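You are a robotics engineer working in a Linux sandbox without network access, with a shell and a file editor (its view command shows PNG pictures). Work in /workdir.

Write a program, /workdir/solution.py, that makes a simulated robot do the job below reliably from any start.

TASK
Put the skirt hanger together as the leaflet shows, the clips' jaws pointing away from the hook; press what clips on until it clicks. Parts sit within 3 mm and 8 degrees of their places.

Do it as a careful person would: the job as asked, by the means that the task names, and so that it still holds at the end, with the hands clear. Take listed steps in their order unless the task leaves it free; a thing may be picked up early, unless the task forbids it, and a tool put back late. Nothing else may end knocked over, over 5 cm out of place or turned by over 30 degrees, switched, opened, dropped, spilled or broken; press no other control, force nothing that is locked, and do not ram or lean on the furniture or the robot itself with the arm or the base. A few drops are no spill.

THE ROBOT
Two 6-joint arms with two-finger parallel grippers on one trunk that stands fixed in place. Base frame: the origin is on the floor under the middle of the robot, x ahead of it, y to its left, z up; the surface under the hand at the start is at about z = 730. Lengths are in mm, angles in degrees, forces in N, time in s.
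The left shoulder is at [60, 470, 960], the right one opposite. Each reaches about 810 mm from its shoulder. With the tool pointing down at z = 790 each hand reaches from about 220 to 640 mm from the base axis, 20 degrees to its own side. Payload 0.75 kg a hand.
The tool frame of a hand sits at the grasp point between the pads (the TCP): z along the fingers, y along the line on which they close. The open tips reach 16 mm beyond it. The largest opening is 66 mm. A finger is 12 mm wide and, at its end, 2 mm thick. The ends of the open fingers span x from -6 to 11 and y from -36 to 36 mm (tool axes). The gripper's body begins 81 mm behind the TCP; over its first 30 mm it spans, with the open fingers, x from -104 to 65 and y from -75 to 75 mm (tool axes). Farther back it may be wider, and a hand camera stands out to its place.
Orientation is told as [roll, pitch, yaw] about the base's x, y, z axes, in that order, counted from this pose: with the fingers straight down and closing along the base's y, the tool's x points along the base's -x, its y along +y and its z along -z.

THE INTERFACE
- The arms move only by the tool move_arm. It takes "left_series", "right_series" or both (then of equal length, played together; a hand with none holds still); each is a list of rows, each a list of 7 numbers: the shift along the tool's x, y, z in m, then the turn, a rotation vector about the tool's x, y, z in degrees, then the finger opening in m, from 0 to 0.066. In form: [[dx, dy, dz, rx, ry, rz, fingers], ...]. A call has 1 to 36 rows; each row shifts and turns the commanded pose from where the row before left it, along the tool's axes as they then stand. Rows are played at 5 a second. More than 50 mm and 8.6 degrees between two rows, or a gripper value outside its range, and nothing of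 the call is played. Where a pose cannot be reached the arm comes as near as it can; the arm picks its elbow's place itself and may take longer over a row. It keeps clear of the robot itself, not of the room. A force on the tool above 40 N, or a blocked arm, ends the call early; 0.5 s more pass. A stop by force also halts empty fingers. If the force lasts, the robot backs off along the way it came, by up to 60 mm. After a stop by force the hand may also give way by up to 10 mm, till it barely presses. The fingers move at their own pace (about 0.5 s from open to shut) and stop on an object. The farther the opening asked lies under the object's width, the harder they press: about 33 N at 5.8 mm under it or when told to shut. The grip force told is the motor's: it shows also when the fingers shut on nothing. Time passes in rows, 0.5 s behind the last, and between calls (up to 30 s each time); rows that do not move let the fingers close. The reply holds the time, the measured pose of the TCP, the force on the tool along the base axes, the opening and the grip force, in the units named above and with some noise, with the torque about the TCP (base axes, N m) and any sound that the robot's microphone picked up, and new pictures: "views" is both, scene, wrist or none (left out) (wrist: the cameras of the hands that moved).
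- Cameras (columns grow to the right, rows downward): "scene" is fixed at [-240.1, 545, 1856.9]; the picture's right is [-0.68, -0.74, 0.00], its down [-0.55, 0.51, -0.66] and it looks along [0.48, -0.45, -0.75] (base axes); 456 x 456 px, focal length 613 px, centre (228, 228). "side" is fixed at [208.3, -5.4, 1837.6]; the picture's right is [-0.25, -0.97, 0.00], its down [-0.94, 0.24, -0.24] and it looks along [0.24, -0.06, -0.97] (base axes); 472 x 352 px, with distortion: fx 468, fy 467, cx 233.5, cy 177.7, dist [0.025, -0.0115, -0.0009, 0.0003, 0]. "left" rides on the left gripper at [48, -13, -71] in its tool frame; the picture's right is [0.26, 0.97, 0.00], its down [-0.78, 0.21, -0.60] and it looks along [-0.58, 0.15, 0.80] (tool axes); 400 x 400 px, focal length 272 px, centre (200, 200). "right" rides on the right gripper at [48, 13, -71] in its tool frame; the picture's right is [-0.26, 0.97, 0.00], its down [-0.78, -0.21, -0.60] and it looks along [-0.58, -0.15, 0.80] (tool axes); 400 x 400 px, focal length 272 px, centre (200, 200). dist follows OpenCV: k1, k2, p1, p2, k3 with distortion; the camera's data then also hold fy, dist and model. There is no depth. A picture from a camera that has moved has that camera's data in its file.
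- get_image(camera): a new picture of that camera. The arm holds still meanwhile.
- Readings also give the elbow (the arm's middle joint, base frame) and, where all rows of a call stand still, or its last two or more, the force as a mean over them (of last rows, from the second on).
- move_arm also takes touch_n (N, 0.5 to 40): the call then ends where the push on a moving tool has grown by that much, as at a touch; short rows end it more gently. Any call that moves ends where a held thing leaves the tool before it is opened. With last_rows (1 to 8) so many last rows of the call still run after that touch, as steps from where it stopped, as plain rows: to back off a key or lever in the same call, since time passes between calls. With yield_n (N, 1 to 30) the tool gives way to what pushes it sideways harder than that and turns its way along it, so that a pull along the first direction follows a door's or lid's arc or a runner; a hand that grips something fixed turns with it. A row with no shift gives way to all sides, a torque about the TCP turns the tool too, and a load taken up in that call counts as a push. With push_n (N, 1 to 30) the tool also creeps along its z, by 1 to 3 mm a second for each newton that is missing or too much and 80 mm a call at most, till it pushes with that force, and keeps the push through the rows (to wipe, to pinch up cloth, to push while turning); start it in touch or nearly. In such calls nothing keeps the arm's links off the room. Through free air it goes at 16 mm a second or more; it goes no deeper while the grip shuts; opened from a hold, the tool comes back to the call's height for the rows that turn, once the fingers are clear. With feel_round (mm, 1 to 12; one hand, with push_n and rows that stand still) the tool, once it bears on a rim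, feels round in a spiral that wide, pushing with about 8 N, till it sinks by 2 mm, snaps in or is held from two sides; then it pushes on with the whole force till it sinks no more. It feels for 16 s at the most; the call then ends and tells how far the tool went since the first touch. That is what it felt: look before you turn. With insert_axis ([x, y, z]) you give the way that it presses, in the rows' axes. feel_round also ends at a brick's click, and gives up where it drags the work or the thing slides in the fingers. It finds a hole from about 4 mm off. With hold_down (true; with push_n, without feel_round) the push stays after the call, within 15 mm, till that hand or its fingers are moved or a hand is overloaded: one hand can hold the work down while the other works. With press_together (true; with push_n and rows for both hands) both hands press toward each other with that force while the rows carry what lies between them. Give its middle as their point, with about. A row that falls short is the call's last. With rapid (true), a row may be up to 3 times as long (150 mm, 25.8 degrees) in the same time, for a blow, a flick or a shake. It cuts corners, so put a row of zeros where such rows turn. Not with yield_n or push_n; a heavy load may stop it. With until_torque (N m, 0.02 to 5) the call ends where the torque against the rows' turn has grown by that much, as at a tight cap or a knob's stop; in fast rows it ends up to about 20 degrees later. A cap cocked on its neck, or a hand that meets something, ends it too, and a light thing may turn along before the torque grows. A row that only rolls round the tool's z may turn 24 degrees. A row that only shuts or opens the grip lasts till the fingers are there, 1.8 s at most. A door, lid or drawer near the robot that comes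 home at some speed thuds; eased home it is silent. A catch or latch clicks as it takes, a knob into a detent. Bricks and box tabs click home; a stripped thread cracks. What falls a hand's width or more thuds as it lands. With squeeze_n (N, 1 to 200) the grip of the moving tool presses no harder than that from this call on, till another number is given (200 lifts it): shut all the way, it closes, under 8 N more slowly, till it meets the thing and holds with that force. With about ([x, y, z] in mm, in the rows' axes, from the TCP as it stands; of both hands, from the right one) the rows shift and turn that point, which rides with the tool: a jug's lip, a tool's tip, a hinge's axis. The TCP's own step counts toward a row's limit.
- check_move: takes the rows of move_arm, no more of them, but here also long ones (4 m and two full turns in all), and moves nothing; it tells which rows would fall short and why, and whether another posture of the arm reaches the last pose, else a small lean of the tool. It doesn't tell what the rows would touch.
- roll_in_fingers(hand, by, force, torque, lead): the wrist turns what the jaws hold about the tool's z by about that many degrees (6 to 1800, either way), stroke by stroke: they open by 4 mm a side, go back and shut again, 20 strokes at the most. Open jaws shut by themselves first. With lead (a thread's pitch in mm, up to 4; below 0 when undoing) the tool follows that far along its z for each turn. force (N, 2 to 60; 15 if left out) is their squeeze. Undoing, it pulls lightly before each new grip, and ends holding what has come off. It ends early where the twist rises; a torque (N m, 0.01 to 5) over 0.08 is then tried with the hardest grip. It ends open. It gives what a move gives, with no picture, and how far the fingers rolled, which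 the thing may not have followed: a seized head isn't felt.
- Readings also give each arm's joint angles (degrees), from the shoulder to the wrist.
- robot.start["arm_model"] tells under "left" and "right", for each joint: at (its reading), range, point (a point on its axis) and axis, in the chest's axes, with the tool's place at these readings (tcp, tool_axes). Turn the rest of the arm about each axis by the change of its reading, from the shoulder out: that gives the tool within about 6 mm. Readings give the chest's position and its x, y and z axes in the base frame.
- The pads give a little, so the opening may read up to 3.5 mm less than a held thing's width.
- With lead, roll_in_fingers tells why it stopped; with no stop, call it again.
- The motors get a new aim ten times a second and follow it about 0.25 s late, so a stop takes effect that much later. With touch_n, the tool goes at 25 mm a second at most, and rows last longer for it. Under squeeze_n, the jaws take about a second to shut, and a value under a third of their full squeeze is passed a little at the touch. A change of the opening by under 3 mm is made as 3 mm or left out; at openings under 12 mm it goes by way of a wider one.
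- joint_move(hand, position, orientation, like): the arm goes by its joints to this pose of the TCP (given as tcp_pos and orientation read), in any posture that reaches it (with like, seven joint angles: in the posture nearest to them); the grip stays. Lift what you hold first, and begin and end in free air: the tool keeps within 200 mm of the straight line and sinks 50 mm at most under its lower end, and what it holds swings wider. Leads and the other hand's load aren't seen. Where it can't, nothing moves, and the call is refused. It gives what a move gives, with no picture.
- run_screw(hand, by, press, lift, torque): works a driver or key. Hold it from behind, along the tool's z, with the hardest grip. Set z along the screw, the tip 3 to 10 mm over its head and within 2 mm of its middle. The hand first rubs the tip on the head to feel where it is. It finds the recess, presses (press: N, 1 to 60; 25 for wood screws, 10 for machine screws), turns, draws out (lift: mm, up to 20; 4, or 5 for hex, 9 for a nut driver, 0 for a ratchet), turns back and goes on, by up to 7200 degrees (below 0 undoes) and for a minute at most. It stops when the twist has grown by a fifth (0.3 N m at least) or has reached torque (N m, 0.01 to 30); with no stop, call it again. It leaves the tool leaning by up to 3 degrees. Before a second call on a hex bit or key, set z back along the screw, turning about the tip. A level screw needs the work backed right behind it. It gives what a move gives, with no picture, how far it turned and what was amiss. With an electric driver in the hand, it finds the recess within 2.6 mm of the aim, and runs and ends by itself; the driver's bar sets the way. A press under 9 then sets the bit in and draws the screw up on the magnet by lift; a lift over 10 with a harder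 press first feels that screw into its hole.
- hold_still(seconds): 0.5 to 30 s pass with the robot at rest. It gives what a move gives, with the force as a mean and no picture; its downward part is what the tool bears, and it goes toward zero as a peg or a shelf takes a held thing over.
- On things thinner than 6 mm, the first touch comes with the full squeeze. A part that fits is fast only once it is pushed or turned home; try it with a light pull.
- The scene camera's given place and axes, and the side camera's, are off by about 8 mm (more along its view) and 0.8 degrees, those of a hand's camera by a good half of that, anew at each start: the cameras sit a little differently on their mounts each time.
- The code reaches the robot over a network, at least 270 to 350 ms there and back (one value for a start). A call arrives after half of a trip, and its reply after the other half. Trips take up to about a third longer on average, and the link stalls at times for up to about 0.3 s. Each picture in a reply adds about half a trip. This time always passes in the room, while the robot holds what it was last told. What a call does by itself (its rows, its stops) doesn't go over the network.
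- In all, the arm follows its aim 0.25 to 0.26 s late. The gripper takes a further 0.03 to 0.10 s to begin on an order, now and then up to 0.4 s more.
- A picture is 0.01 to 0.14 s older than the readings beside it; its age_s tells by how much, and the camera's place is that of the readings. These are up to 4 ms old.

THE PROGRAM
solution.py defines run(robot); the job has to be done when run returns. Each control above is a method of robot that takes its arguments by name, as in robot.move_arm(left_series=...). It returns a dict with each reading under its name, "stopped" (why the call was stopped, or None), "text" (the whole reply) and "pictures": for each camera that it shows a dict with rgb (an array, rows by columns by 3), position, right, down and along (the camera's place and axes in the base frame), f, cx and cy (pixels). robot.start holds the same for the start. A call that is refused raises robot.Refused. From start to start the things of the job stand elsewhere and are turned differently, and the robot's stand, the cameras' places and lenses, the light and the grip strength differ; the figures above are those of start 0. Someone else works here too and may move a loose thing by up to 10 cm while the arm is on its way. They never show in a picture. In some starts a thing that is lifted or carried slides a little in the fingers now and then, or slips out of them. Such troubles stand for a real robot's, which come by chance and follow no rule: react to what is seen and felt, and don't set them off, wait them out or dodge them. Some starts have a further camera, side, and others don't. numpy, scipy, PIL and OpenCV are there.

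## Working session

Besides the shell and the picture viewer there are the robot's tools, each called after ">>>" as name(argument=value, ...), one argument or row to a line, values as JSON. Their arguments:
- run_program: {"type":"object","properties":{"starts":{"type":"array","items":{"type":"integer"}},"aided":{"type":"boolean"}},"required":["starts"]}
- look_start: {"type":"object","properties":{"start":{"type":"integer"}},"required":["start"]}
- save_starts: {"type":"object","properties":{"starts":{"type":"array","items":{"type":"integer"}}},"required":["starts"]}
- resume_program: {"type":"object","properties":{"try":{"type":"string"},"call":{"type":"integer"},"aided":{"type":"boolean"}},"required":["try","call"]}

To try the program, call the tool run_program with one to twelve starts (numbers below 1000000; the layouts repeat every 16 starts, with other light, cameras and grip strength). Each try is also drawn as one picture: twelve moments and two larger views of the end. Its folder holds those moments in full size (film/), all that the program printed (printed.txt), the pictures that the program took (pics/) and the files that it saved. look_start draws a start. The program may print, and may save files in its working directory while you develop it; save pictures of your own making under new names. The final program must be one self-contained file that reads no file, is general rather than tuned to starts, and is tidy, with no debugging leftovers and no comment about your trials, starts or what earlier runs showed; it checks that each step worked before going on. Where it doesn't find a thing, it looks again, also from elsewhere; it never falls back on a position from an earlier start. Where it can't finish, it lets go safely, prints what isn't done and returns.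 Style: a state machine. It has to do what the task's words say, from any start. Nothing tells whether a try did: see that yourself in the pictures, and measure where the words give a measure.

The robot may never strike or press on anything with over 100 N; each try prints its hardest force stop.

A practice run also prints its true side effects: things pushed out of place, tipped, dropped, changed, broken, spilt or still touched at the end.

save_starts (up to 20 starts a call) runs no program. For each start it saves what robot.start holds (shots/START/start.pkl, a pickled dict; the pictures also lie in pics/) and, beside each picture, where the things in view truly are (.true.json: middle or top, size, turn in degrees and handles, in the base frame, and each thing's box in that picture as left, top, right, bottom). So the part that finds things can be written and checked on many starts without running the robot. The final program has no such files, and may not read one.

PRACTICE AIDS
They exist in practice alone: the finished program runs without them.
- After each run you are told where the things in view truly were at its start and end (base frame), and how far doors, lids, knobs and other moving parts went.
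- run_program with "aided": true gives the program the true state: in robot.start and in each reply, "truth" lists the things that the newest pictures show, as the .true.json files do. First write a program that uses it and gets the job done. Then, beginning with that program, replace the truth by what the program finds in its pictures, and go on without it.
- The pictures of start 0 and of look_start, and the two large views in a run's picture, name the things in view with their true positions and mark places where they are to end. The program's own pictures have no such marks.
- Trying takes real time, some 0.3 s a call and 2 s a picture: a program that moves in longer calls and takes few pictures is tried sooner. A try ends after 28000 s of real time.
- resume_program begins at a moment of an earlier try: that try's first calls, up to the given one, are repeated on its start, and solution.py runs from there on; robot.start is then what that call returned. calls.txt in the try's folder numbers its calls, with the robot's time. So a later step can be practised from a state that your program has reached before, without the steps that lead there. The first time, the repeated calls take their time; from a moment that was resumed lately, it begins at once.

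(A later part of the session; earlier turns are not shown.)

```bash
cd /workdir && cat src/c_parts.py src/d_vision.py
```

```text
# Each part's origin is the middle of its underside. The frame's +y points to the hook.
TABLE = 730.0
LEG_X, RAIL_Y, BAR_YS, CLIP_X, HOOK_PIN_X = 135.0, 86.0, (36.0, -24.0, -84.0), 75.0, 16.0


def frame_shape():
    s = Shape(2.5)
    s.prism(rectangle(-146, 146, 73.5, 98.5), 0, 7.8, WOOD, radius=1)
    for k in (-1, 1):
        s.prism(rectangle(k * LEG_X - 8.8, k * LEG_X + 8.8, -97.8, 74.5), 0, 7.6, WOOD, radius=1)
        for x, y, top in [(LEG_X, y, 20.7) for y in BAR_YS] + [(LEG_X, RAIL_Y, 15.6), (HOOK_PIN_X, RAIL_Y, 21.2)]:
            s.prism(arc(k * x, y, 2.9, 12), 7.8, top - 1.6, PIN)
            s.wall(arc(k * x, y, 1.9, 10), 0, top, STEEL, rim_only=True)
    return s.done()


def bar_shape():
    s = Shape()
    s.prism(rectangle(-144, 144, -5.9, 5.9), 0, 5.4, STEEL, rim_only=True)
    for k in (-1, 1):
        s.edge((k * 144, -5.9, 0), (k * 144, 5.9, 0), -UP, (k, 0, 0), STEEL)
    for k in (-1, 1):
        s.hole(k * LEG_X, 0, 3.5, 5.4)
        for x in (60.3, 89.7):
            s.prism(rectangle(k * x - 1.4, k * x + 1.4, -5.9, 5.9), 5.4, 8.2, RIB)
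    return s.done()


def strip_shape():
    s = Shape()
    s.prism(rectangle(-9, 9, -74, 74), 0, 8.8, BROWN, crisp=True)
    for y in (-60, 0, 60):
        s.hole(0, y, 3.25, 8.8)
    return s.done()


def clip_shape():
    s = Shape(1.5)
    s.prism(rectangle(-11.8, 11.8, -22.9, 24.4), 10.5, 18, PINK, radius=0.6)
    s.prism(rectangle(-11.8, 11.8, -22.9, 3.9), 0, 12, PINK, radius=0.6)
    s.prism(rectangle(-11.8, 11.8, 17.1, 24.4), 0, 12, PINK, radius=0.6)
    s.wall(rectangle(-3.05, 3.05, -14.3, 12.9), 0, 18.2, LABEL, rim_only=True)
    return s.done()


def hook_shape():
    s = Shape(1.5)
    s.prism(rectangle(-27, 27, -53.8, -32.1), 0, 6, DARK, crisp=True)
    s.prism(rectangle(-3.9, 3.9, -33, 5), 0, 6, DARK, crisp=True)
    for k in (-1, 1):
        s.hole(k * HOOK_PIN_X, -43, 3.2, 6)
    outer, inner = arc(0, 28.7, 26.3, 30, -75, 195), arc(0, 28.7, 18.9, 30, -75, 195)
    s.wall(outer, 0, 6, DARK, crisp=True, closed=False)
    s.wall(inner[::-1], 0, 6, DARK, crisp=True, closed=False)
    for i in range(0, 27, 3):
        s.block(np.array([inner[i], outer[i], outer[i + 3], inner[i + 3]]), 0, 6, DARK)
    return s.done()


def plate_shape():
    s = Shape(1.5)
    s.prism(rectangle(-35.9, 35.9, -11.9, 11.9), 0, 8.6, BROWN, crisp=True)
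    for k in (-1, 1):
        s.hole(k * HOOK_PIN_X, 0, 3.35, 8.6)
    return s.done()


def marker_shape():
    s = Shape(1.2)
    s.prism(rectangle(-12.7, 12.7, -10.7, 10.7), 11, 15.9, YELLOW, crisp=True)
    s.prism(rectangle(-12.7, -5.9, -10.7, 10.7), 0, 11.5, YELLOW)
    s.prism(rectangle(5.9, 12.7, -10.7, 10.7), 0, 11.5, YELLOW)
    return s.done()


def cap_shape():
    s = Shape(1.2)
    s.prism(arc(0, 0, 8.9, 40), 0, 12.8, DARK, radius=1)
    return s.done()


def finger_shape(opening):
    """The outline of both fingers in the tool frame."""
    s = Shape()
    for k in (-1, 1):
        def at(x, y, z):
            return x, k * (y + opening / 2), z
        inward, near = np.array([0, -k, 0.0]), np.array([1.0, 0, 0])
        s.edge(at(0.5, 0, 15.7), at(7.2, 0, 15.7), inward, inward, FINGER, crisp=True)
        s.edge(at(-2.1, 0.27, 13), at(-17.6, 4.55, -30), inward, inward, FINGER, crisp=True)
        s.edge(at(9.4, 3.6, 12.1), at(15.86, 17.7, -20), near, near, FINGER, crisp=True)
    s.done()
    s.contour = lambda eye: (s.points, s.face1, s.crisp, ~s.crisp)
    return s


FINGER_PIECES = ([(-1.1, 0, 15.7), (8.7, 0, 15.7), (8.7, 2.1, 15.7), (-1.1, 2.1, 15.7), (-28, 7.4, -59),
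                  (16, 17, -20), (16, 3, -21), (18, 26, -37)],
                 [(-18, 6, -30), (19, 5, -25), (12, 28, -28), (30, 6, -52), (27, 58, -64), (-24, 7, -67),
                  (-20, 60, -65)])
SHAPES = {"frame": frame_shape(), "bar": bar_shape(), "strip": strip_shape(), "clip": clip_shape(),
          "hook": hook_shape(), "plate": plate_shape(), "marker": marker_shape(), "cap": cap_shape()}


# ---------------------------------------------------------------------------- vision

Fit = namedtuple("Fit", "pose seen share information")


def tones(rgb, white):
    """Red against green, green against blue and brightness, all as logarithms against the table's."""
    t = np.log(rgb + 6) - white
    return t[..., 0] - t[..., 1], t[..., 1] - t[..., 2], t.mean(-1)


def table_white(rgb):
    """The table's colour: the bright, nearly grey part of a picture of it."""
    t = np.log(cv2.GaussianBlur(rgb[:230].astype(np.float32), (0, 0), 1) + 6)
    a, b, light = t[..., 0] - t[..., 1], t[..., 1] - t[..., 2], t.mean(-1)
    grey = (np.abs(a - 0.06) < 0.12) & (np.abs(b - 0.11) < 0.16) & (light > np.percentile(light, 30))
    return np.median(t[grey] if grey.sum() > 2000 else t.reshape(-1, 3), axis=0)


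def likeness(tone, stuff):
    """How much colours look like a stuff, from 0 to 1."""
    a, b, light = tone
    grey = ramp(np.abs(a), 0.2, 0.1) * ramp(b, 0.24, 0.12)
    if stuff == WOOD:
        return ramp(b + 0.5 * a, 0.14, 0.28) * ramp(a, 0.0, 0.08) * ramp(b, 0.8, 0.65)
    if stuff == BROWN:
        return ramp(a - 0.6 * b, 0.02, 0.1) * ramp(a, 0.05, 0.13) * ramp(b, -0.08, -0.01)
    if stuff == PINK:
        return ramp(a - b, 0.15, 0.4) * ramp(b, 0.08, 0.0)
    if stuff == YELLOW:
        return ramp(b, 0.45, 0.7)
    if stuff == GREEN:
        return ramp(a, -0.1, -0.2)
    if stuff == DARK:
        return grey * ramp(light, -0.15, -0.45)
    return grey


def contrast(inner, outer, stuff):
    """How much a change from the inner to the outer colour looks like the outline of a stuff."""
    darker = outer[2] - inner[2]
    change = np.sqrt(darker ** 2 + 4 * (inner[0] - outer[0]) ** 2 + 4 * (inner[1] - outer[1]) ** 2)
    if stuff == STEEL:
        return ramp(change, 0.04, 0.3) * (0.3 + 0.7 * likeness(inner, STEEL))
    if stuff == HOLE:
        return np.maximum(ramp(-darker, 0.1, 0.5), 0.6 * ramp(change, 0.05, 0.4))
    if stuff in (RIB, FINGER):
        return ramp(darker, 0.15, 0.6)
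    if stuff == PIN:
        return ramp(outer[0] + outer[1] - inner[0] - inner[1], 0.05, 0.2)
    if stuff == LABEL:
        return np.clip(likeness(outer, PINK) - likeness(inner, PINK), 0, 1)
    gate = np.clip(likeness(inner, stuff) - likeness(outer, stuff), 0, 1)
    if stuff in (DARK, BROWN):
        gate = np.maximum(gate, 0.7 * ramp(darker, 0.15, 0.6) * ramp(inner[2], -0.2, -0.6))
    return gate


class View:
    """A hand camera's picture, with the camera's pose as the calibrated arm gives it."""

    def __init__(self, picture, camera, white):
        self.rgb = cv2.GaussianBlur(picture["rgb"].astype(np.float32), (0, 0), 0.6)
        self.f, self.centre = picture["f"], np.array([picture["cx"], picture["cy"]]) - 0.5
        self.camera, self.white = camera, white
        self.size = np.array(self.rgb.shape[1::-1])
        self.blind = np.zeros(self.rgb.shape[:2], np.uint8)

    def pixels(self, points):
        """Where points, given in the camera's frame, lie in the picture."""
        return points[..., :2] / np.maximum(points[..., 2:], 1) * self.f + self.centre

    def mask_fingers(self, tool, opening):
        for k, piece in product((-1, 1), FINGER_PIECES):
            corners = (np.array(piece) + (0, opening / 2, 0)) * (1, k, 1)
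            uv = self.pixels(act(inv(self.camera) @ tool, corners))
            cv2.fillConvexPoly(self.blind, cv2.convexHull(np.clip(uv, -2e4, 2e4).astype(np.int32)), 1)
        self.blind = cv2.dilate(self.blind, cv2.getStructuringElement(cv2.MORPH_ELLIPSE, (9, 9)))

    def sample(self, image, uv, border=cv2.BORDER_REPLICATE):
        uv = uv.astype(np.float32)
        return cv2.remap(image, uv[..., 0], uv[..., 1], cv2.INTER_LINEAR, borderMode=border)

    def shows(self, points):
        """Which points, given in the camera's frame, lie in the picture and clear of the fingers."""
        uv = self.pixels(points)
        inside = (points[..., 2] > 20) & (uv > 2).all(-1) & (uv < self.size - 3).all(-1)
        u, v = np.moveaxis(np.clip(uv, 0, self.size - 1).round().astype(int), -1, 0)
        return inside & (self.blind[v, u] == 0)

    def visible(self, shape, T, others):
        """The shape's edge points that should show, with their normals in the picture and their weights."""
        M = inv(self.camera) @ T
        eye = inv(M)[:3, 3]
        points, out, outline, crease = shape.contour(eye)
        i = np.flatnonzero((outline | crease) & self.shows(act(M, points)))
        pixel = act(M, points[i])[:, 2:] / self.f
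        beside = out[i] * pixel * 2.5
        lost = shape.hides(eye, points[i] + unit(eye - points[i]) * (1 + shape.radius[i, None]))
        lost |= outline[i] & shape.hides(eye, points[i] + beside, np.where(shape.crisp[i], -1, shape.stuff[i]))
        for other, where in others:
            A = inv(where) @ T
            for side in (beside, -beside):
                lost |= other.hides(act(A, eye), act(A, points[i] + side))
        i = i[~lost]
        uv = self.pixels(act(M, points[i]))
        run = (self.pixels(act(M, points[i] + 0.1 * shape.along[i])) - uv) * 10
        normal = unit(run)[:, ::-1] * (1, -1)
        normal *= np.sign((normal * (self.pixels(act(M, points[i] + 0.1 * out[i])) - uv)).sum(1))[:, None]
        weight = np.minimum(np.linalg.norm(run, axis=1) * shape.length[i] / 3, 1.5)
        return i, uv, normal, weight, crease[i]

    def profiles(self, uv, normal, stuff, crease, span):
        """Along each normal: offsets, how much each looks like the edge, and the edge's exact offset."""
        offsets = np.arange(-span - 3, span + 3.01, 0.5)
        grid = uv[:, None] + normal[:, None] * offsets[None, :, None]
        run = normal[:, None, ::-1] * (1, -1)
        rgb = sum(self.sample(self.rgb, grid + k * run) for k in (-1, 0, 1)) / 3
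        tone = np.array(tones(rgb, self.white))
        inner, outer = np.roll(tone, 4, 2), np.roll(tone, -4, 2)
        gate = np.zeros(rgb.shape[:2])
        for s in np.unique(stuff):
            gate[stuff == s] = contrast(inner[:, stuff == s], outer[:, stuff == s], s)
        fold = crease & np.isin(stuff, (BROWN, DARK, YELLOW))
        fall = inner[2, fold] - outer[2, fold]
        gate[fold] = np.maximum(ramp(fall, 0.05, 0.4), 0.4 * ramp(-fall, 0.05, 0.4))
        slope = np.linalg.norm(np.roll(rgb, -1, 1) - np.roll(rgb, 1, 1), axis=-1)
        before, after = np.roll(slope, 1, 1), np.roll(slope, -1, 1)
        free = (self.sample(self.blind, grid) == 0) & (grid > 0).all(-1) & (grid < self.size - 1).all(-1)
        score = gate * slope / (slope + 6) * ((slope >= before) & (slope > after) & free & (np.abs(offsets) <= span))
        exact = offsets + 0.25 * (before - after) / np.minimum(before - 2 * slope + after, -1e-6)
        return offsets, score, exact

    def motion(self, points, normal, pivot):
        """Pixels that edge points (camera frame) move along their normals per mm and degree about the pivot."""
        P = inv(self.camera) @ pivot
        g = np.c_[normal, -(normal * points[:, :2]).sum(1) / points[:, 2]] * self.f / points[:, 2:]
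        return np.c_[g @ P[:3, :3], np.radians(np.cross(points - P[:3, 3], g)) @ P[:3, :3]]

    def search(self, J, weight, offsets, score, sigma, x):
        """The twist that lays the most edge points on edges, by ever finer random search."""
        random = np.random.default_rng(0)
        rows = np.arange(len(J))[::max(1, len(J) // 250)]
        J, weight, score = J[rows], weight[rows], score[rows].astype(np.float32)
        reach = np.sqrt(((J * sigma) ** 2).sum(1)).mean()
        tries = random.normal(size=(2500, 6)) * sigma * 1.3
        tries[0] = 0
        for spread in (0.35, 0.2, 0.1, 0.05, 0.025):
            width = max(0.8, reach * spread)
            blurred = cv2.GaussianBlur(score, (0, 0), sigmaX=2 * width, sigmaY=0.01) * 5 * width
            index = np.clip(((tries @ J.T - offsets[0]) * 2).round().astype(int), 0, len(offsets) - 1)
            merit = np.minimum(blurred, 1)[np.arange(len(J)), index] @ weight / weight.sum()
            merit -= 0.008 * (((tries + x) / sigma) ** 2).sum(1)
            best = tries[np.argsort(-merit)[:25]]
            mixed = best[random.integers(25, size=(3, 1000))]
            tries = np.vstack([best, mixed[0] + 0.5 * (mixed[1] - mixed[2])
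                               + random.normal(size=(1000, 6)) * sigma * spread * random.random((1000, 1))])
        return best[0]

    def fit(self, shape, guess, sigma, pivot=None, others=()):
        """The shape's pose. The guess is off by about sigma (3 shifts, 3 turns) in the axes of the pivot."""
        sigma = np.asarray(sigma, float)
        pivot = pose(guess[:3, 3]) if pivot is None else pivot
        T, information = guess, np.zeros((6, 6))
        for span in (None, 5, 3, 2):
            i, uv, normal, weight, crease = self.visible(shape, T, others)
            if weight.sum() < 6:
                return Fit(T, weight.sum(), 0.0, information)

            def state():
                M = inv(self.camera) @ T
                points = act(M, shape.contour(inv(M)[:3, 3])[0][i])
                return (((self.pixels(points) - uv) * normal).sum(1), self.motion(points, normal, pivot),
                        untwist(inv(pivot) @ T @ inv(guess) @ pivot))

            if span is None:
                _, J, x = state()
                reach = np.clip(round(3 * np.percentile(np.sqrt(((J * sigma) ** 2).sum(1)), 80)), 4, 60)
                offsets, score, _ = self.profiles(uv, normal, shape.stuff[i], crease, reach)
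                T = pivot @ twist(self.search(J, weight, offsets, score, sigma, x)) @ inv(pivot) @ T
                continue
            offsets, score, exact = self.profiles(uv, normal, shape.stuff[i], crease, span)
            pick = (np.arange(len(i)), (score * np.exp(-0.5 * (offsets / (0.6 * span)) ** 2)).argmax(1))
            found, trust = exact[pick], ramp(score[pick], 0.05, 0.4)
            for scale in (span / 2.5, span / 4, span / 5):
                moved, J, x = state()
                miss = moved - found
                w = weight * trust / (1 + (miss / scale) ** 2) ** 2 / 0.6 ** 2
                information = J.T @ (J * w[:, None])
                step = np.linalg.solve(information + np.diag(sigma ** -2), -J.T @ (w * miss) - x / sigma ** 2)
                T = pivot @ twist(step) @ inv(pivot) @ T
        share = weight @ (trust * ramp(np.abs(state()[0] - found), 1.5, 0.7)) / weight.sum()
        return Fit(T, weight.sum(), share, information)


class Plan:
    """A map of the table from above, made of views."""
    CELL = 2.0
    X, Y = np.meshgrid(np.arange(150, 760, CELL), np.arange(-760, 560, CELL))

    def __init__(self, views):
        self.views = views

    def layer(self, stuff, z):
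        """For each cell at height z: 1 if it looks like the stuff, -1 if not, 0 if no view shows it."""
        total, weights = np.zeros(self.X.shape), np.full(self.X.shape, 1e-4)
        for view in self.views:
            points = act(inv(view.camera), np.dstack([self.X, self.Y, np.full(self.X.shape, z)]))
            steep = (view.camera[2, 3] - z) / np.linalg.norm(points, axis=-1)
            weight = view.shows(points) * steep ** 8 * (steep > 0.5)
            like = likeness(tones(view.rgb, view.white), stuff).astype(np.float32)
            total += weight * (2 * view.sample(like, view.pixels(points)) - 1)
            weights += weight
        return (total / weights).astype(np.float32)

    def spot(self, shape, stuff, z, top, period=360, count=1):
        """The best flat poses of a shape lying at height z, each with a score of at most 1."""
        layer = self.layer(stuff, z + top)
        blocks = [b[3] for b in shape.blocks if b[2] == stuff]
        half = int(max(np.linalg.norm(b, axis=1).max() for b in blocks) / self.CELL) + 9
        padded = np.pad(layer, half)
        best, turn = np.full(layer.shape, -9.0), np.zeros(layer.shape)
        for yaw in np.arange(0, period, min(10, 200 / half)):
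            body = np.zeros((2 * half + 1,) * 2, np.uint8)
            for b in blocks:
                corners = b @ rot((0, 0, yaw))[:2, :2].T / self.CELL + half
                cv2.fillConvexPoly(body, (corners * 16).round().astype(np.int32), 1, shift=4)
            gap = cv2.distanceTransform(1 - body, cv2.DIST_L2, 3)
            around = (gap > 2) & (gap < 6.5)
            stencil = (body / body.sum() - around / around.sum()) / 2
            score = cv2.matchTemplate(padded, stencil.astype(np.float32), cv2.TM_CCORR)
            turn[score > best], best = yaw, np.maximum(best, score)
        found = []
        for _ in range(count):
            cell = np.unravel_index(best.argmax(), best.shape)
            T = flat(self.X[cell], self.Y[cell], z, turn[cell])
            found.append((best[cell], T))
            local = np.abs(act(inv(T), np.dstack([self.X, self.Y, 0 * self.X]))[..., :2])
            best[(local < np.abs(np.vstack(blocks)).max(0) + 9).all(-1)] = -9
        return found
```

```bash
cd /workdir && cat src/e_arm.py
```

```text
# ---------------------------------------------------------------------------- arms

JOINTS = [0, 1, 3, 4, 5, 6]
OPEN = 66.0
CLEAR = TABLE + 75
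TRUNK_FRONT = 188.0
HAND_HULL = np.array([(65, 0, -90), (12, 77, -90), (12, -77, -90), (-14, 77, -90), (-14, -77, -90), (-36, 0, -90),
                      (0, 45, 0), (0, -45, 0)])
TIP = np.array([3.8, 0.0, 15.7])


def pinch(point, yaw, lean=0.0):
    """The tool's pose that brings the middle of the fingers' ends to a point."""
    return pose(point, hand(yaw, lean)) @ pose(-TIP)


def euler(angles):
    return rot((0, 0, angles[2])) @ rot((0, angles[1], 0)) @ rot((angles[0], 0, 0)) @ HAND_DOWN


def euler_of(R):
    R = R @ HAND_DOWN
    return [float(a) for a in np.degrees([np.arctan2(R[2, 1], R[2, 2]), -np.arcsin(R[2, 0]),
                                          np.arctan2(R[1, 0], R[0, 0])])]


class Chain:
    """An arm's kinematics as its motors read it."""

    def __init__(self, model, chest):
        self.at, self.limits = np.array(model["at"])[JOINTS], np.array(model["range"])[JOINTS]
        self.points = act(chest, np.array(model["point"])[JOINTS])
        self.axes = unit(np.array(model["axis"])[JOINTS]) @ chest[:3, :3].T
        u, _, v = np.linalg.svd(np.array(model["tool_axes"]).T)
        self.tool = chest @ pose(model["tcp"], u @ v)

    def forward(self, q, jacobian=False):
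        """The tool's pose, and how it shifts (mm) and turns (degrees) per degree of each joint."""
        R, t, points, axes = np.eye(3), np.zeros(3), [], []
        for point, axis, angle in zip(self.points, self.axes, q - self.at):
            points.append(R @ point + t)
            axes.append(R @ axis)
            turn = rot(axes[-1] * angle)
            R, t = turn @ R, turn @ (t - points[-1]) + points[-1]
        T = pose(t, R) @ self.tool
        if not jacobian:
            return T
        return T, np.vstack([np.radians(np.cross(axes, T[:3, 3] - points)).T, np.transpose(axes)])

    def inverse(self, goal, q):
        """Joint angles near q that give the goal, or None."""
        scale = np.array([1, 1, 1, 3.5, 3.5, 3.5])
        for _ in range(25):
            T, J = self.forward(q, True)
            miss = np.r_[goal[:3, 3] - T[:3, 3], rotvec(goal[:3, :3] @ T[:3, :3].T)] * scale
            if np.linalg.norm(miss) < 0.02:
                return q
            J = J * scale[:, None]
            step = np.linalg.solve(J.T @ J + 0.003 * np.eye(6), J.T @ miss)
            q = q + step * min(1, 25 / np.abs(step).max())
        return None

    def solve(self, goal):
        """Joint angles for the goal with the elbow up and the wrist unflipped, or None."""
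        wrist = act(goal, (0, 0, -200)) - self.points[1]
        distance, across = np.linalg.norm(wrist), np.linalg.norm(wrist[:2])
        if not 230 < distance < 592:
            return None
        bend = np.degrees(np.arccos(distance / 606))
        slope = np.degrees(np.arctan2(wrist[2], across))
        bearing = np.degrees(np.arctan2(wrist[1], wrist[0]))
        q = np.array([bearing * self.axes[0, 2], 78.7 - slope - bend, 11.3 + 2 * bend, 0, 90 + slope - bend, 0])
        rest = rotvec(self.forward(q)[:3, :3].T @ goal[:3, :3])[2]
        q[5] = rest * np.sign(self.axes[5] @ self.tool[:3, 2])
        q = self.inverse(goal, q)
        if q is not None:
            q[5] = wrap(q[5])
        return q

    def margin(self, q):
        """Degrees to the nearest joint limit, to a straight elbow or to a straight wrist."""
        return min((q - self.limits[:, 0]).min(), (self.limits[:, 1] - q).min(), q[2] - 33, q[4] - 8)


class Unreachable(Exception):
    pass


class Arm:
    """An arm that is commanded in true poses: it makes up for its readings' errors and for its joints' friction."""
    SLACK = np.array([0.35, 0.6, 0.45, 0.2, 0.15, 0.25])
    SAG = np.array([0.0, 0.7, 0.3, 0.0, 0.05, 0.0])
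    GRAIN = np.array([0.04, 0.06, 0.08, 0.2, 0.2, 0.2])
    STIFFNESS = np.array([0.75, 4.0, 3.4, 0.18, 0.65, 0.18])  # N m per degree

    def __init__(self, robot, name):
        self.robot, self.name, start = robot, name, robot.start
        self.side = 1 if name == "left" else -1
        self.chain = Chain(start["arm_model"][name], pose(start["chest position"], np.array(start["chest axes"]).T))
        self.error = np.zeros(13)
        self.drawn_mount = pose((48, -12.7 * self.side, -71.1),
                                rot((-31.18, -24.0, 72.42) if name == "left" else (-25.7, -33.39, 100.81)))
        self.mount, self.mount_fits = self.drawn_mount, []
        self.white = table_white(start["pictures"][name]["rgb"])
        self.opening = OPEN
        self.sag, self.slack = self.SAG, self.SLACK
        self.read(start)
        self.command = self.q

    def read(self, reply):
        self.reply = reply
        self.measured = pose(reply[self.name + "_tcp_pos"], euler(reply[self.name + "_orientation"]))
        q = np.array(reply[self.name + "_joint angles"])[JOINTS]
        exact = self.chain.inverse(self.measured, q)
        self.q = q if exact is None else exact
        self.width = reply[self.name + "_grip_width"]
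        self.force = np.array(reply[self.name + "_ft_force"])

    def true_pose(self, q, error=None):
        error = self.error if error is None else error
        return pose(error[6:9]) @ self.chain.forward(q + error[:6])

    def camera_pose(self, q, error=None):
        error = self.error if error is None else error
        slide = unit(self.mount[:3, 3] - TIP) * error[12]
        return self.true_pose(q, error) @ pose(slide, rot(error[9:12])) @ self.mount

    @property
    def tool(self):
        return self.true_pose(self.q)

    def joints(self, goal, near=None):
        """The readings at which the tool truly has the goal pose, or None if it is out of reach."""
        goal = pose(-self.error[6:9]) @ goal
        q = self.chain.solve(goal) if near is None else self.chain.inverse(goal, near + self.error[:6])
        if q is None or self.chain.margin(q - self.error[:6]) < 1.5:
            return None
        hull = act(self.chain.forward(q - self.error[:6]), HAND_HULL)
        if (hull[hull[:, 2] < 930, 0] < TRUNK_FRONT).any():
            return None
        return q - self.error[:6]

    def path(self, goals, step=35.0):
        """Joint angles along straight lines through the goals, one set a row."""
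        path, q = [], self.q
        for goal in goals:
            end = self.joints(goal)
            if end is None:
                raise Unreachable(self.name)
            origin, begin = self.true_pose(q)[:3, 3], q
            turn = np.abs(end - begin)[[0, 3, 4, 5]].sum()
            count = int(max(np.linalg.norm(goal[:3, 3] - origin) / step, turn / 7.5)) + 1
            for f in np.arange(1, count + 1) / count:
                between = begin + f * (end - begin)
                T = pose(origin + f * (goal[:3, 3] - origin), self.true_pose(between)[:3, :3])
                q = self.joints(T, between)
                q = between if q is None or np.abs(q - between).max() > 20 else q
                path.append(q)
        return path

    def aims(self, path):
        """The commands that make the joints follow a path despite their friction, and each joint's last sense."""
        aims, q, aim, sense = [], self.q, self.command, np.zeros(6)
        for goal in path:
            moves = np.abs(goal - q) > self.GRAIN
            sense = np.where(moves, np.sign(goal - q), sense)
            aim = np.where(sense == 0, aim, goal - self.sag + sense * self.slack)
            q = np.where(moves, goal, q)
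            aims.append(aim)
        return aims, sense

    def play(self, aims, rest=1, look=False, **options):
        """Send joint commands as rows, and then rest rows that stand still."""
        rows, reached, q = [], [], self.command
        for aim in list(aims) + [None] * rest:
            aim = q if aim is None else aim
            row = untwist(inv(self.chain.forward(q)) @ self.chain.forward(aim))
            parts = int(max(np.linalg.norm(row[:3]) / 45, np.linalg.norm(row[3:]) / 8)) + 1
            for f in np.arange(1, parts + 1) / parts:
                reached.append(q + f * (aim - q))
            q = aim
        for a, b in zip([self.command] + reached, reached):
            row = untwist(inv(self.chain.forward(a)) @ self.chain.forward(b))
            rows.append([*(row[:3] / 1000).tolist(), *row[3:].tolist(), self.opening / 1000])
        for first in range(0, len(rows), 36):
            last = min(first + 36, len(rows))
            if look and last == len(rows):
                options["views"] = "wrist"
            self.read(self.robot.move_arm(**{self.name + "_series": rows[first:last]}, **options))
            self.command = reached[last - 1]
            if self.reply["stopped"] or any("out of reach" in key for key in self.reply):
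                self.resume()
                return False
        return True

    def resume(self):
        """Command the arm to where it is, so that its command is known."""
        aim = self.q - self.sag
        T = self.chain.forward(aim)
        self.read(self.robot.joint_move(hand=self.name, position=T[:3, 3].tolist(), orientation=euler_of(T[:3, :3]),
                                        like=np.insert(aim, 2, 0).tolist()))
        self.command = aim

    def go(self, *goals, step=35.0, **options):
        return self.follow(self.path(goals, step), **options)

    def follow(self, path, free=True, **options):
        """Follow a path. In free air, what the joints fall short by tells how they sag and rub."""
        aims, sense = self.aims(path)
        done = self.play(aims, **options)
        if done and free:
            miss = np.clip(self.q - path[-1], -1, 1) * np.abs(sense)
            self.sag = self.sag + 0.5 * miss
            self.slack = np.clip(self.slack - 0.3 * sense * miss, 0.3 * self.SLACK, 2.5 * self.SLACK)
        return done

    def settle(self, goal, within=1.0, tries=3, **options):
        """Go to the goal, and again while the hand has come to rest too far off it."""
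        done = self.go(goal, step=8, **options)
        for _ in range(tries - 1):
            if done and np.linalg.norm((self.tool - goal)[:3, 3] * (1, 1, 0.7)) > within:
                done = self.go(goal, **options)
        return done

    def bear_down(self, force):
        """Press straight down by so many newtons more, or less."""
        lever = np.degrees(self.chain.forward(self.q, True)[1][2]) / 1000
        steps = int(abs(force) / 3) + 1
        return self.play([self.command - lever * force / self.STIFFNESS * (k + 1) / steps for k in range(steps)], 2)

    def grip(self, opening, **options):
        self.opening = float(np.clip(opening, 0, OPEN))
        return self.play([], rest=3, **options)

    def travel(self, goal, **options):
        """Go to the goal by a way that stays above everything on the table."""
        here = self.tool
        stops = [raised(T, CLEAR - T[2, 3]) for T in (here, goal) if T[2, 3] < CLEAR - 5]
        return self.go(*(stops if apart(here, goal) > 15 else []), goal, **options)

    def park(self):
        self.travel(pose((300, 380 * self.side, 930), hand(-20 * self.side)))

    def over(self, point, yaw, height, lean=0.0):
        """A pose in reach that points the fingers at a place from some way off, as upright as may be."""
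        across = unit(np.cross(point - self.chain.points[1], UP))
        for tilt in (0, 10, 20, 30, -10, 40):
            R = rot(across * tilt) @ hand(yaw, lean)
            T = pose(point - R[:, 2] * height, R)
            if self.joints(T) is not None and self.joints(raised(T, max(0, CLEAR - T[2, 3]))) is not None:
                return T
        return None

    def bearing(self, point):
        """The yaw at which the hand is not twisted when it is over a point."""
        return np.degrees(np.arctan2(*(point - self.chain.points[1])[1::-1]))

    def look(self):
        self.play([], look=True)

    def picture(self):
        if self.name not in self.reply.get("pictures", {}):
            self.look()
        return self.reply["pictures"][self.name]

    def view(self):
        """What the hand's camera sees now."""
        view = View(self.picture(), self.camera_pose(self.q), self.white)
        view.mask_fingers(self.tool, self.width)
        return view

    def find_mount(self):
        """Find how the camera sits on the hand, from the open fingers in its picture."""
        view = View(self.picture(), np.eye(4), self.white)
        fit = view.fit(finger_shape(self.width), inv(self.drawn_mount), (3.2, 3.2, 6, 0.35, 0.35, 0.35), np.eye(4))
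        if fit.share > 0.75:
            self.mount_fits.append(untwist(fit.pose @ self.drawn_mount))
            self.mount = self.drawn_mount @ inv(twist(np.median(self.mount_fits, axis=0)))
```

```bash
cd /workdir && cat src/f_bench.py tools/dev.py exp/prep.py
```

```text
# ---------------------------------------------------------------------------- the bench

Sighting = namedtuple("Sighting", "arm q frame weight lay")
Touch = namedtuple("Touch", "arm q height lay")


class Bench:
    """Both arms and the frame. Sightings of the frame tell where it lies and how far the arms' readings are off."""
    ERROR_SPREAD = np.array([1, 1.5, 1.5, 2.5, 2.5, 2, 6, 6, 4, 0.3, 0.3, 0.3, 2.5])

    def __init__(self, robot):
        self.arms = self.left, self.right = Arm(robot, "left"), Arm(robot, "right")
        self.lays, self.sightings, self.touches = [], [], []
        self.random = np.random.default_rng(1)
        self.frame, self.hanger = None, frame_shape()

    def search_frame(self, arm, attempt):
        """A rough pose of the frame from pictures taken high above the table, or None."""
        views = []
        x, y = ((340, -130), (420, -60), (300, -220), (440, -200))[attempt % 4]
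        for turn, lean in ((0, -20), (-15, 12), (40, -5)):
            place = np.array([x, y if arm is self.right else y + 170, 1020.0])
            arm.travel(arm.over(place, -arm.side * (15 + turn), 0, lean), look=True)
            arm.find_mount()
            views.append(arm.view())
        score, guess = Plan(views).spot(SHAPES["frame"], WOOD, TABLE, 7.7)[0]
        log("search", score, guess[:2, 3], yaw_of(guess))
        return guess if score > 0.35 else None

    def sight_frame(self, arm, sigma, others=()):
        """Fit the frame in the arm's picture, and add that to the calibration."""
        view = arm.view()
        fit = view.fit(self.hanger, self.frame, sigma, pose(act(arm.tool, (0, 0, -40))), others)
        log("sight", arm.name, fit.seen, fit.share, untwist(inv(self.frame) @ fit.pose))
        if fit.share < 0.6 or fit.seen < 60:
            return False
        spread = np.linalg.inv(fit.information + 1e-4 * np.eye(6)) + np.diag([0.4] * 3 + [0.2] * 3) ** 2
        self.sightings.append(Sighting(arm, arm.q, inv(view.camera) @ fit.pose,
                                       np.linalg.cholesky(np.linalg.inv(spread)).T, len(self.lays) - 1))
        self.adjust()
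        return True

    def adjust(self):
        """The arms' errors and the frame's places that agree best with all sightings and touches."""
        def sighting_miss(s, error, lay):
            pivot = pose(act(s.arm.true_pose(s.q), (0, 0, -40)))
            seen = s.arm.camera_pose(s.q, error) @ s.frame
            return s.weight @ untwist(inv(pivot) @ seen @ inv(flat(lay[0], lay[1], TABLE, lay[2])) @ pivot)

        def touch_miss(t, error, lay):
            return (act(t.arm.true_pose(t.q, error), TIP)[2:] - t.height) / 0.2

        n = len(self.ERROR_SPREAD)
        x = np.r_[self.left.error, self.right.error, np.ravel(self.lays)]
        prior = np.r_[np.tile(self.ERROR_SPREAD ** -2, 2), np.zeros(len(x) - 2 * n)]
        records = [(s, sighting_miss) for s in self.sightings] + [(t, touch_miss) for t in self.touches]
        for sweep in range(3):
            H, g = np.diag(prior + 1e-6), prior * x
            for record, miss in records:
                used = np.r_[np.arange(n) + n * self.arms.index(record.arm), np.arange(3) + 2 * n + 3 * record.lay]
                r, *nudged = (miss(record, v[:n], v[n:]) for v in x[used] + 0.01 * np.eye(n + 4, n + 3, -1))
                J = (nudged - r).T / 0.01
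                trust = 1 / max(1, np.linalg.norm(r) / 4) if sweep else 1
                H[np.ix_(used, used)] += trust * J.T @ J
                g[used] += trust * J.T @ r
            x = x - np.linalg.solve(H, g)
        self.left.error, self.right.error, self.lays = x[:n], x[n:2 * n], list(x[2 * n:].reshape(-1, 3))
        self.frame = flat(*self.lays[-1][:2], TABLE, self.lays[-1][2])

    def lay_frame(self, guess):
        self.frame = guess
        self.lays.append(np.array([guess[0, 3], guess[1, 3], yaw_of(guess)]))

    def viewpoint(self, arm, heights):
        """A pose that shows much of the frame, in a posture unlike those that have seen it before."""
        known = [s.q for s in self.sightings if s.arm is arm] + [arm.q]
        best, merit = None, 0
        for _ in range(40):
            point = act(self.frame, (self.random.choice((-120, 120)), self.random.choice((70, 70, -50)), 8))
            T = arm.over(point, arm.bearing(point) + self.random.uniform(-150, 150), self.random.uniform(*heights),
                         self.random.uniform(-12, 22))
            if T is None or T[0, 3] > 520:
                continue
            view = View(arm.picture(), T @ arm.mount, arm.white)
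            view.mask_fingers(T, OPEN)
            shown = view.visible(SHAPES["frame"], self.frame, ())[4].sum()
            novelty = min(np.linalg.norm((arm.joints(T) - q) * (1, 1, 1, 1, 1, 0.3)) for q in known)
            if min(shown, 350) * novelty > merit:
                best, merit = T, min(shown, 350) * novelty
        return best

    def calibrate(self, arm, count):
        """Look at the frame from several sides. Tells whether it was where it was thought to be."""
        seen = 0
        for attempt in range(count + 3):
            known = sum(s.arm is arm for s in self.sightings)
            goal = self.viewpoint(arm, (170, 220) if known < 2 else (70, 150))
            if goal is not None:
                arm.travel(goal, look=True)
                fresh = not any(s.lay == len(self.lays) - 1 for s in self.sightings)
                scale = 1 if known < 2 or fresh else 0.4
                seen += self.sight_frame(arm, np.array([7, 7, 6, 2, 2, 2.5]) * scale)
            if seen == count:
                return True
        return False

    def sound(self, arm, point):
        """Touch a level place with the shut fingers, and add its height to the calibration."""
        goal = pinch(point, arm.bearing(point))
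        arm.opening = 0
        arm.travel(raised(goal, 12))
        arm.go(raised(goal, -7), step=2, free=False)
        miss = act(arm.tool, TIP)[2] - point[2]
        log("sound", arm.name, point, miss, arm.force)
        q = arm.q
        arm.go(raised(goal, 30), free=False)
        arm.opening = OPEN
        return q, miss

    def survey(self, arm, wide=False):
        """A map of the table on the arm's side."""
        middle = 240 if arm is self.left else -430
        spots = [(290, -70, 0), (290, 70, 0), (430, -80, 0), (430, 50, 0), (530, -20, 0)]
        views = []
        for x, y, turn in spots:
            goal = arm.over(np.array([x, middle + y, TABLE]), turn, 230)
            if goal is not None:
                arm.travel(goal, look=True)
                views.append(arm.view())
        return Plan(views)

    def frame_way(self, goal, lane):
        """Poses that take the frame to the goal; it is turned in the middle of the lane between the trays."""
        (x, y), yaw = self.frame[:2, 3], yaw_of(self.frame)
        end = np.array([*goal[:2, 3], yaw + wrap(yaw_of(goal) - yaw)])
        corners = [np.array([x, y, yaw]), end]
        if abs(end[2] - yaw) > 8:
            corners[1:1] = np.array([(x, lane, yaw), (end[0], lane, yaw), (end[0], lane, end[2])])
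        way = corners[:1]
        for a, b in zip(corners, corners[1:]):
            count = int(np.abs((b - a) / (25, 25, 8)).max() + 0.8)
            way += [a + (b - a) * (k + 1) / count for k in range(count)]
        return [flat(x, y, TABLE, yaw) for x, y, yaw in way]

    def frame_hold(self, way):
        """The arm and the grasp that take the frame farthest along a way, the wood's width there, and how far."""
        spots = [(k * LEG_X, y, 90, 17.6) for k in (-1, 1) for y in (-54, 6, 56)]
        spots += [(x, RAIL_Y, 0, 25) for x in (-105, -55, 55, 105)]
        best, merit = None, 0
        for arm, (x, y, yaw, width), turn, lean in product(self.arms, spots, (0, 180), (0, 20, -20)):
            grasp = pinch((x, y, 1.5 + 0.08 * abs(lean)), yaw + turn, lean)
            q = arm.joints(way[0] @ grasp)
            if q is None or act(way[0], (x, y, 0))[0] > 500 or arm.joints(raised(way[0] @ grasp, 60)) is None:
                continue
            reached, margin = 0, 20
            while reached < len(way) and q is not None and arm.chain.margin(q) > 4:
                reached, margin = reached + 1, min(margin, arm.chain.margin(q))
                q = arm.joints(way[reached % len(way)] @ grasp, q)
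            if reached - 1 + 0.03 * margin - 0.02 * abs(lean) > merit:
                best, merit = (arm, grasp, width, reached), reached - 1 + 0.03 * margin - 0.02 * abs(lean)
        return best

    def see_frame(self, arm, sigma, pivot=None, others=()):
        """Bring the frame's pose up to date from the arm's picture. Tells whether it was seen."""
        fit = arm.view().fit(self.hanger, self.frame, sigma, pivot, others)
        log("see frame", arm.name, fit.seen, fit.share, untwist(inv(self.frame) @ fit.pose))
        if fit.share > 0.6 and fit.seen > 40:
            self.frame = fit.pose
            return True
        return False

    def drag_frame(self, way):
        """Take the frame along a way as far as one grasp allows. Tells whether it was seen afterwards."""
        arm, grasp, width, reached = self.frame_hold(way)
        log("drag", arm.name, P(grasp), reached, len(way))
        self.other(arm).park()
        arm.opening = OPEN
        arm.travel(raised(self.frame @ grasp, 50), look=True)
        if not self.see_frame(arm, (3, 3, 2, 0.5, 0.5, 1), pose(act(self.frame @ grasp, TIP))):
            return False
        arm.opening = width + 20
        arm.go(raised(self.frame @ grasp, 12))
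        arm.settle(self.frame @ grasp, 1.5)
        arm.grip(0)
        held = inv(arm.tool) @ self.frame
        log("gripped", arm.width, P(held))
        if abs(arm.width - width) < 4:
            rise = self.frame[2, 3] - TABLE
            arm.go(*(raised(T, rise) @ inv(held) for T in way[1:reached]), step=15)
        log("dragged", arm.width, arm.force)
        self.frame = levelled(arm.tool @ held, TABLE)
        arm.grip(width + 20)
        arm.go(raised(arm.tool, 25))
        arm.opening = OPEN
        arm.go(raised(arm.tool, 45), look=True)
        seen = self.see_frame(arm, (4, 4, 2, 0.5, 0.5, 3), pose(act(self.frame @ grasp, TIP)))
        self.frame = levelled(self.frame, TABLE)
        return seen

    def other(self, arm):
        return self.right if arm is self.left else self.left



# ---- DEV
import builtins, pickle, traceback, time as _time
PLACED=[0]; LOGF=open('out.txt','w'); DATA=[]; VIEWS=[]; FITS=[]; SPY=[]
def log(*a):
    builtins.print('#%d'%(SPY[0].n if SPY else 0),*[np.round(x,2) if isinstance(x,(np.ndarray,float,np.floating)) else x for x in a],file=LOGF); LOGF.flush()
np.set_printoptions(suppress=True,linewidth=220,precision=2)
class Spy:
    def __init__(s,robot): s.r=robot; s.start=robot.start; s.Refused=robot.Refused; s.n=0; s.calls=[('start',{},robot.start)]; SPY[:]=[s]
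    def __getattr__(s,k):
        def f(**kw):
            r=getattr(s.r,k)(**kw); s.n+=1; s.calls.append((k,kw,r))
            extra={a:b for a,b in r.items() if not any(a.startswith(p) for p in('left_','right_','chest','time','text','pictures','truth','stopped')) and 'joints allow' not in a}
            if r.get('stopped') or extra: log('     t=%s'%r.get('time'),k,'STOP' if r.get('stopped') else '',r.get('stopped') or '',extra)
            return r
        return f
    def dump(s):
        pickle.dump((s.calls,DATA,VIEWS,FITS),open('log.pkl','wb'))
def truth(robot,name=None):
    for k,kw,r in reversed(robot.calls):
        if r.get('truth'):
            t=r['truth']; t=t['things'] if isinstance(t,dict) else t
            return [x for x in t if name is None or name in x['name']]
    return []
def P(T): return '(%.1f %.1f %.1f y%.1f t%.1f)'%(*T[:3,3],yaw_of(T),tilt_of(T))
_view=Arm.view
def _spy_view(self):
    v=_view(self); v.id=len(VIEWS)
    VIEWS.append(dict(n=SPY[0].n,arm=self.name,camera=v.camera,white=v.white,tool=self.tool,width=self.width,q=self.q,error=self.error,picture=self.reply['pictures'][self.name]))
    return v
Arm.view=_spy_view
_fit=View.fit
def _spy_fit(self,shape,guess,sigma,pivot=None,others=()):
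    f=_fit(self,shape,guess,sigma,pivot,others)
    if hasattr(self,'id'):
        nm=lambda s:([k for k in SHAPES if SHAPES[k] is s]+['hanger%d'%PLACED[0]])[0]
        FITS.append(dict(view=self.id,shape=nm(shape),guess=guess,sigma=np.array(sigma),pivot=pivot,others=[(nm(s),T) for s,T in others],pose=f.pose,share=f.share,seen=f.seen))
    return f
View.fit=_spy_fit
_follow=Arm.follow
def _spy_follow(self,path,**kw):
    q0=self.q; r=_follow(self,path,**kw)
    DATA.append(dict(n=SPY[0].n,arm=self.name,q0=q0,q=self.q,command=self.command,goal=path[-1],rows=len(path),sag=self.sag,slack=self.slack,miss=(self.tool-self.true_pose(path[-1]))[:3,3],free=kw.get('free',True)))
    return r
Arm.follow=_spy_follow
def dev_run(robot,body):
    robot=Spy(robot)
    try: body(robot)
    except Exception: log(traceback.format_exc())
    robot.dump()
def run(robot):
    dev_run(robot,body)
def prepare(robot):
    B=Bench(robot); L,R=B.arms
    L.resume();R.resume(); L.park()
    B.lay_frame(B.search_frame(R,0))
    log(B.calibrate(R,6),R.error,P(B.frame),robot.n)
    pr=B.survey(R)
    R.park()
    B.search_frame(L,0)
    log(B.calibrate(L,6),L.error,P(B.frame),robot.n)
    pl=B.survey(L)
    e=[]
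    for p in (pr,pl):
        g=p.layer(GREEN,TABLE+6)>0.5
        ys=p.Y[:,0][g.sum(1)>50]; e.append((ys.min(),ys.max()))
    lane=(e[0][1]+e[1][0])/2
    goal=flat(370,np.clip(-110,e[0][1]+175,e[1][0]-168),TABLE,-90)
    for k in range(5):
        log('frame',P(B.frame),truth(robot,'frame'))
        if apart(B.frame,goal)<8 and abs(wrap(yaw_of(B.frame)+90))<4: break
        log(B.drag_frame(B.frame_way(goal,lane)))
    loose={}
    for p,items in((pr,[('clip',PINK,735,18,180,6),('hook',DARK,743,6,360,1),('plate',BROWN,735,8.6,180,1),('marker',YELLOW,735,16,180,1),('cap',DARK,735,12,10,2)]),(pl,[('bar',STEEL,743,5.4,180,3),('strip',BROWN,743,8.8,180,2)])):
        for n,st,z,top,per,c in items: loose[n]=[T for s,T in p.spot(SHAPES[n],st,z,top,per,c)]
    return B,loose
def mark(B,tag,**extra):
    st=dict(frame=B.frame,arms=[dict(error=a.error,mount=a.mount,white=a.white,sag=a.sag,slack=a.slack,command=a.command,opening=a.opening) for a in B.arms],extra=extra,
            start={k:v for k,v in SPY[0].start.items() if k not in('pictures','truth','text')})
    pickle.dump(st,open('mark_%s.pkl'%tag,'wb')); log('MARK',tag)
def restore(robot):
    import base64
    st=pickle.loads(base64.b64decode(STATE)); now=robot.start
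    pic={'rgb':np.full((400,400,3),128,np.uint8)}
    robot.start={**st['start'],**now,'pictures':{'left':pic,'right':pic}}
    B=Bench(robot); B.frame=st['frame']
    for a,d in zip(B.arms,st['arms']):
        a.__dict__.update(d); a.read({**a.reply,'pictures':{}})
    return B,st['extra']
```

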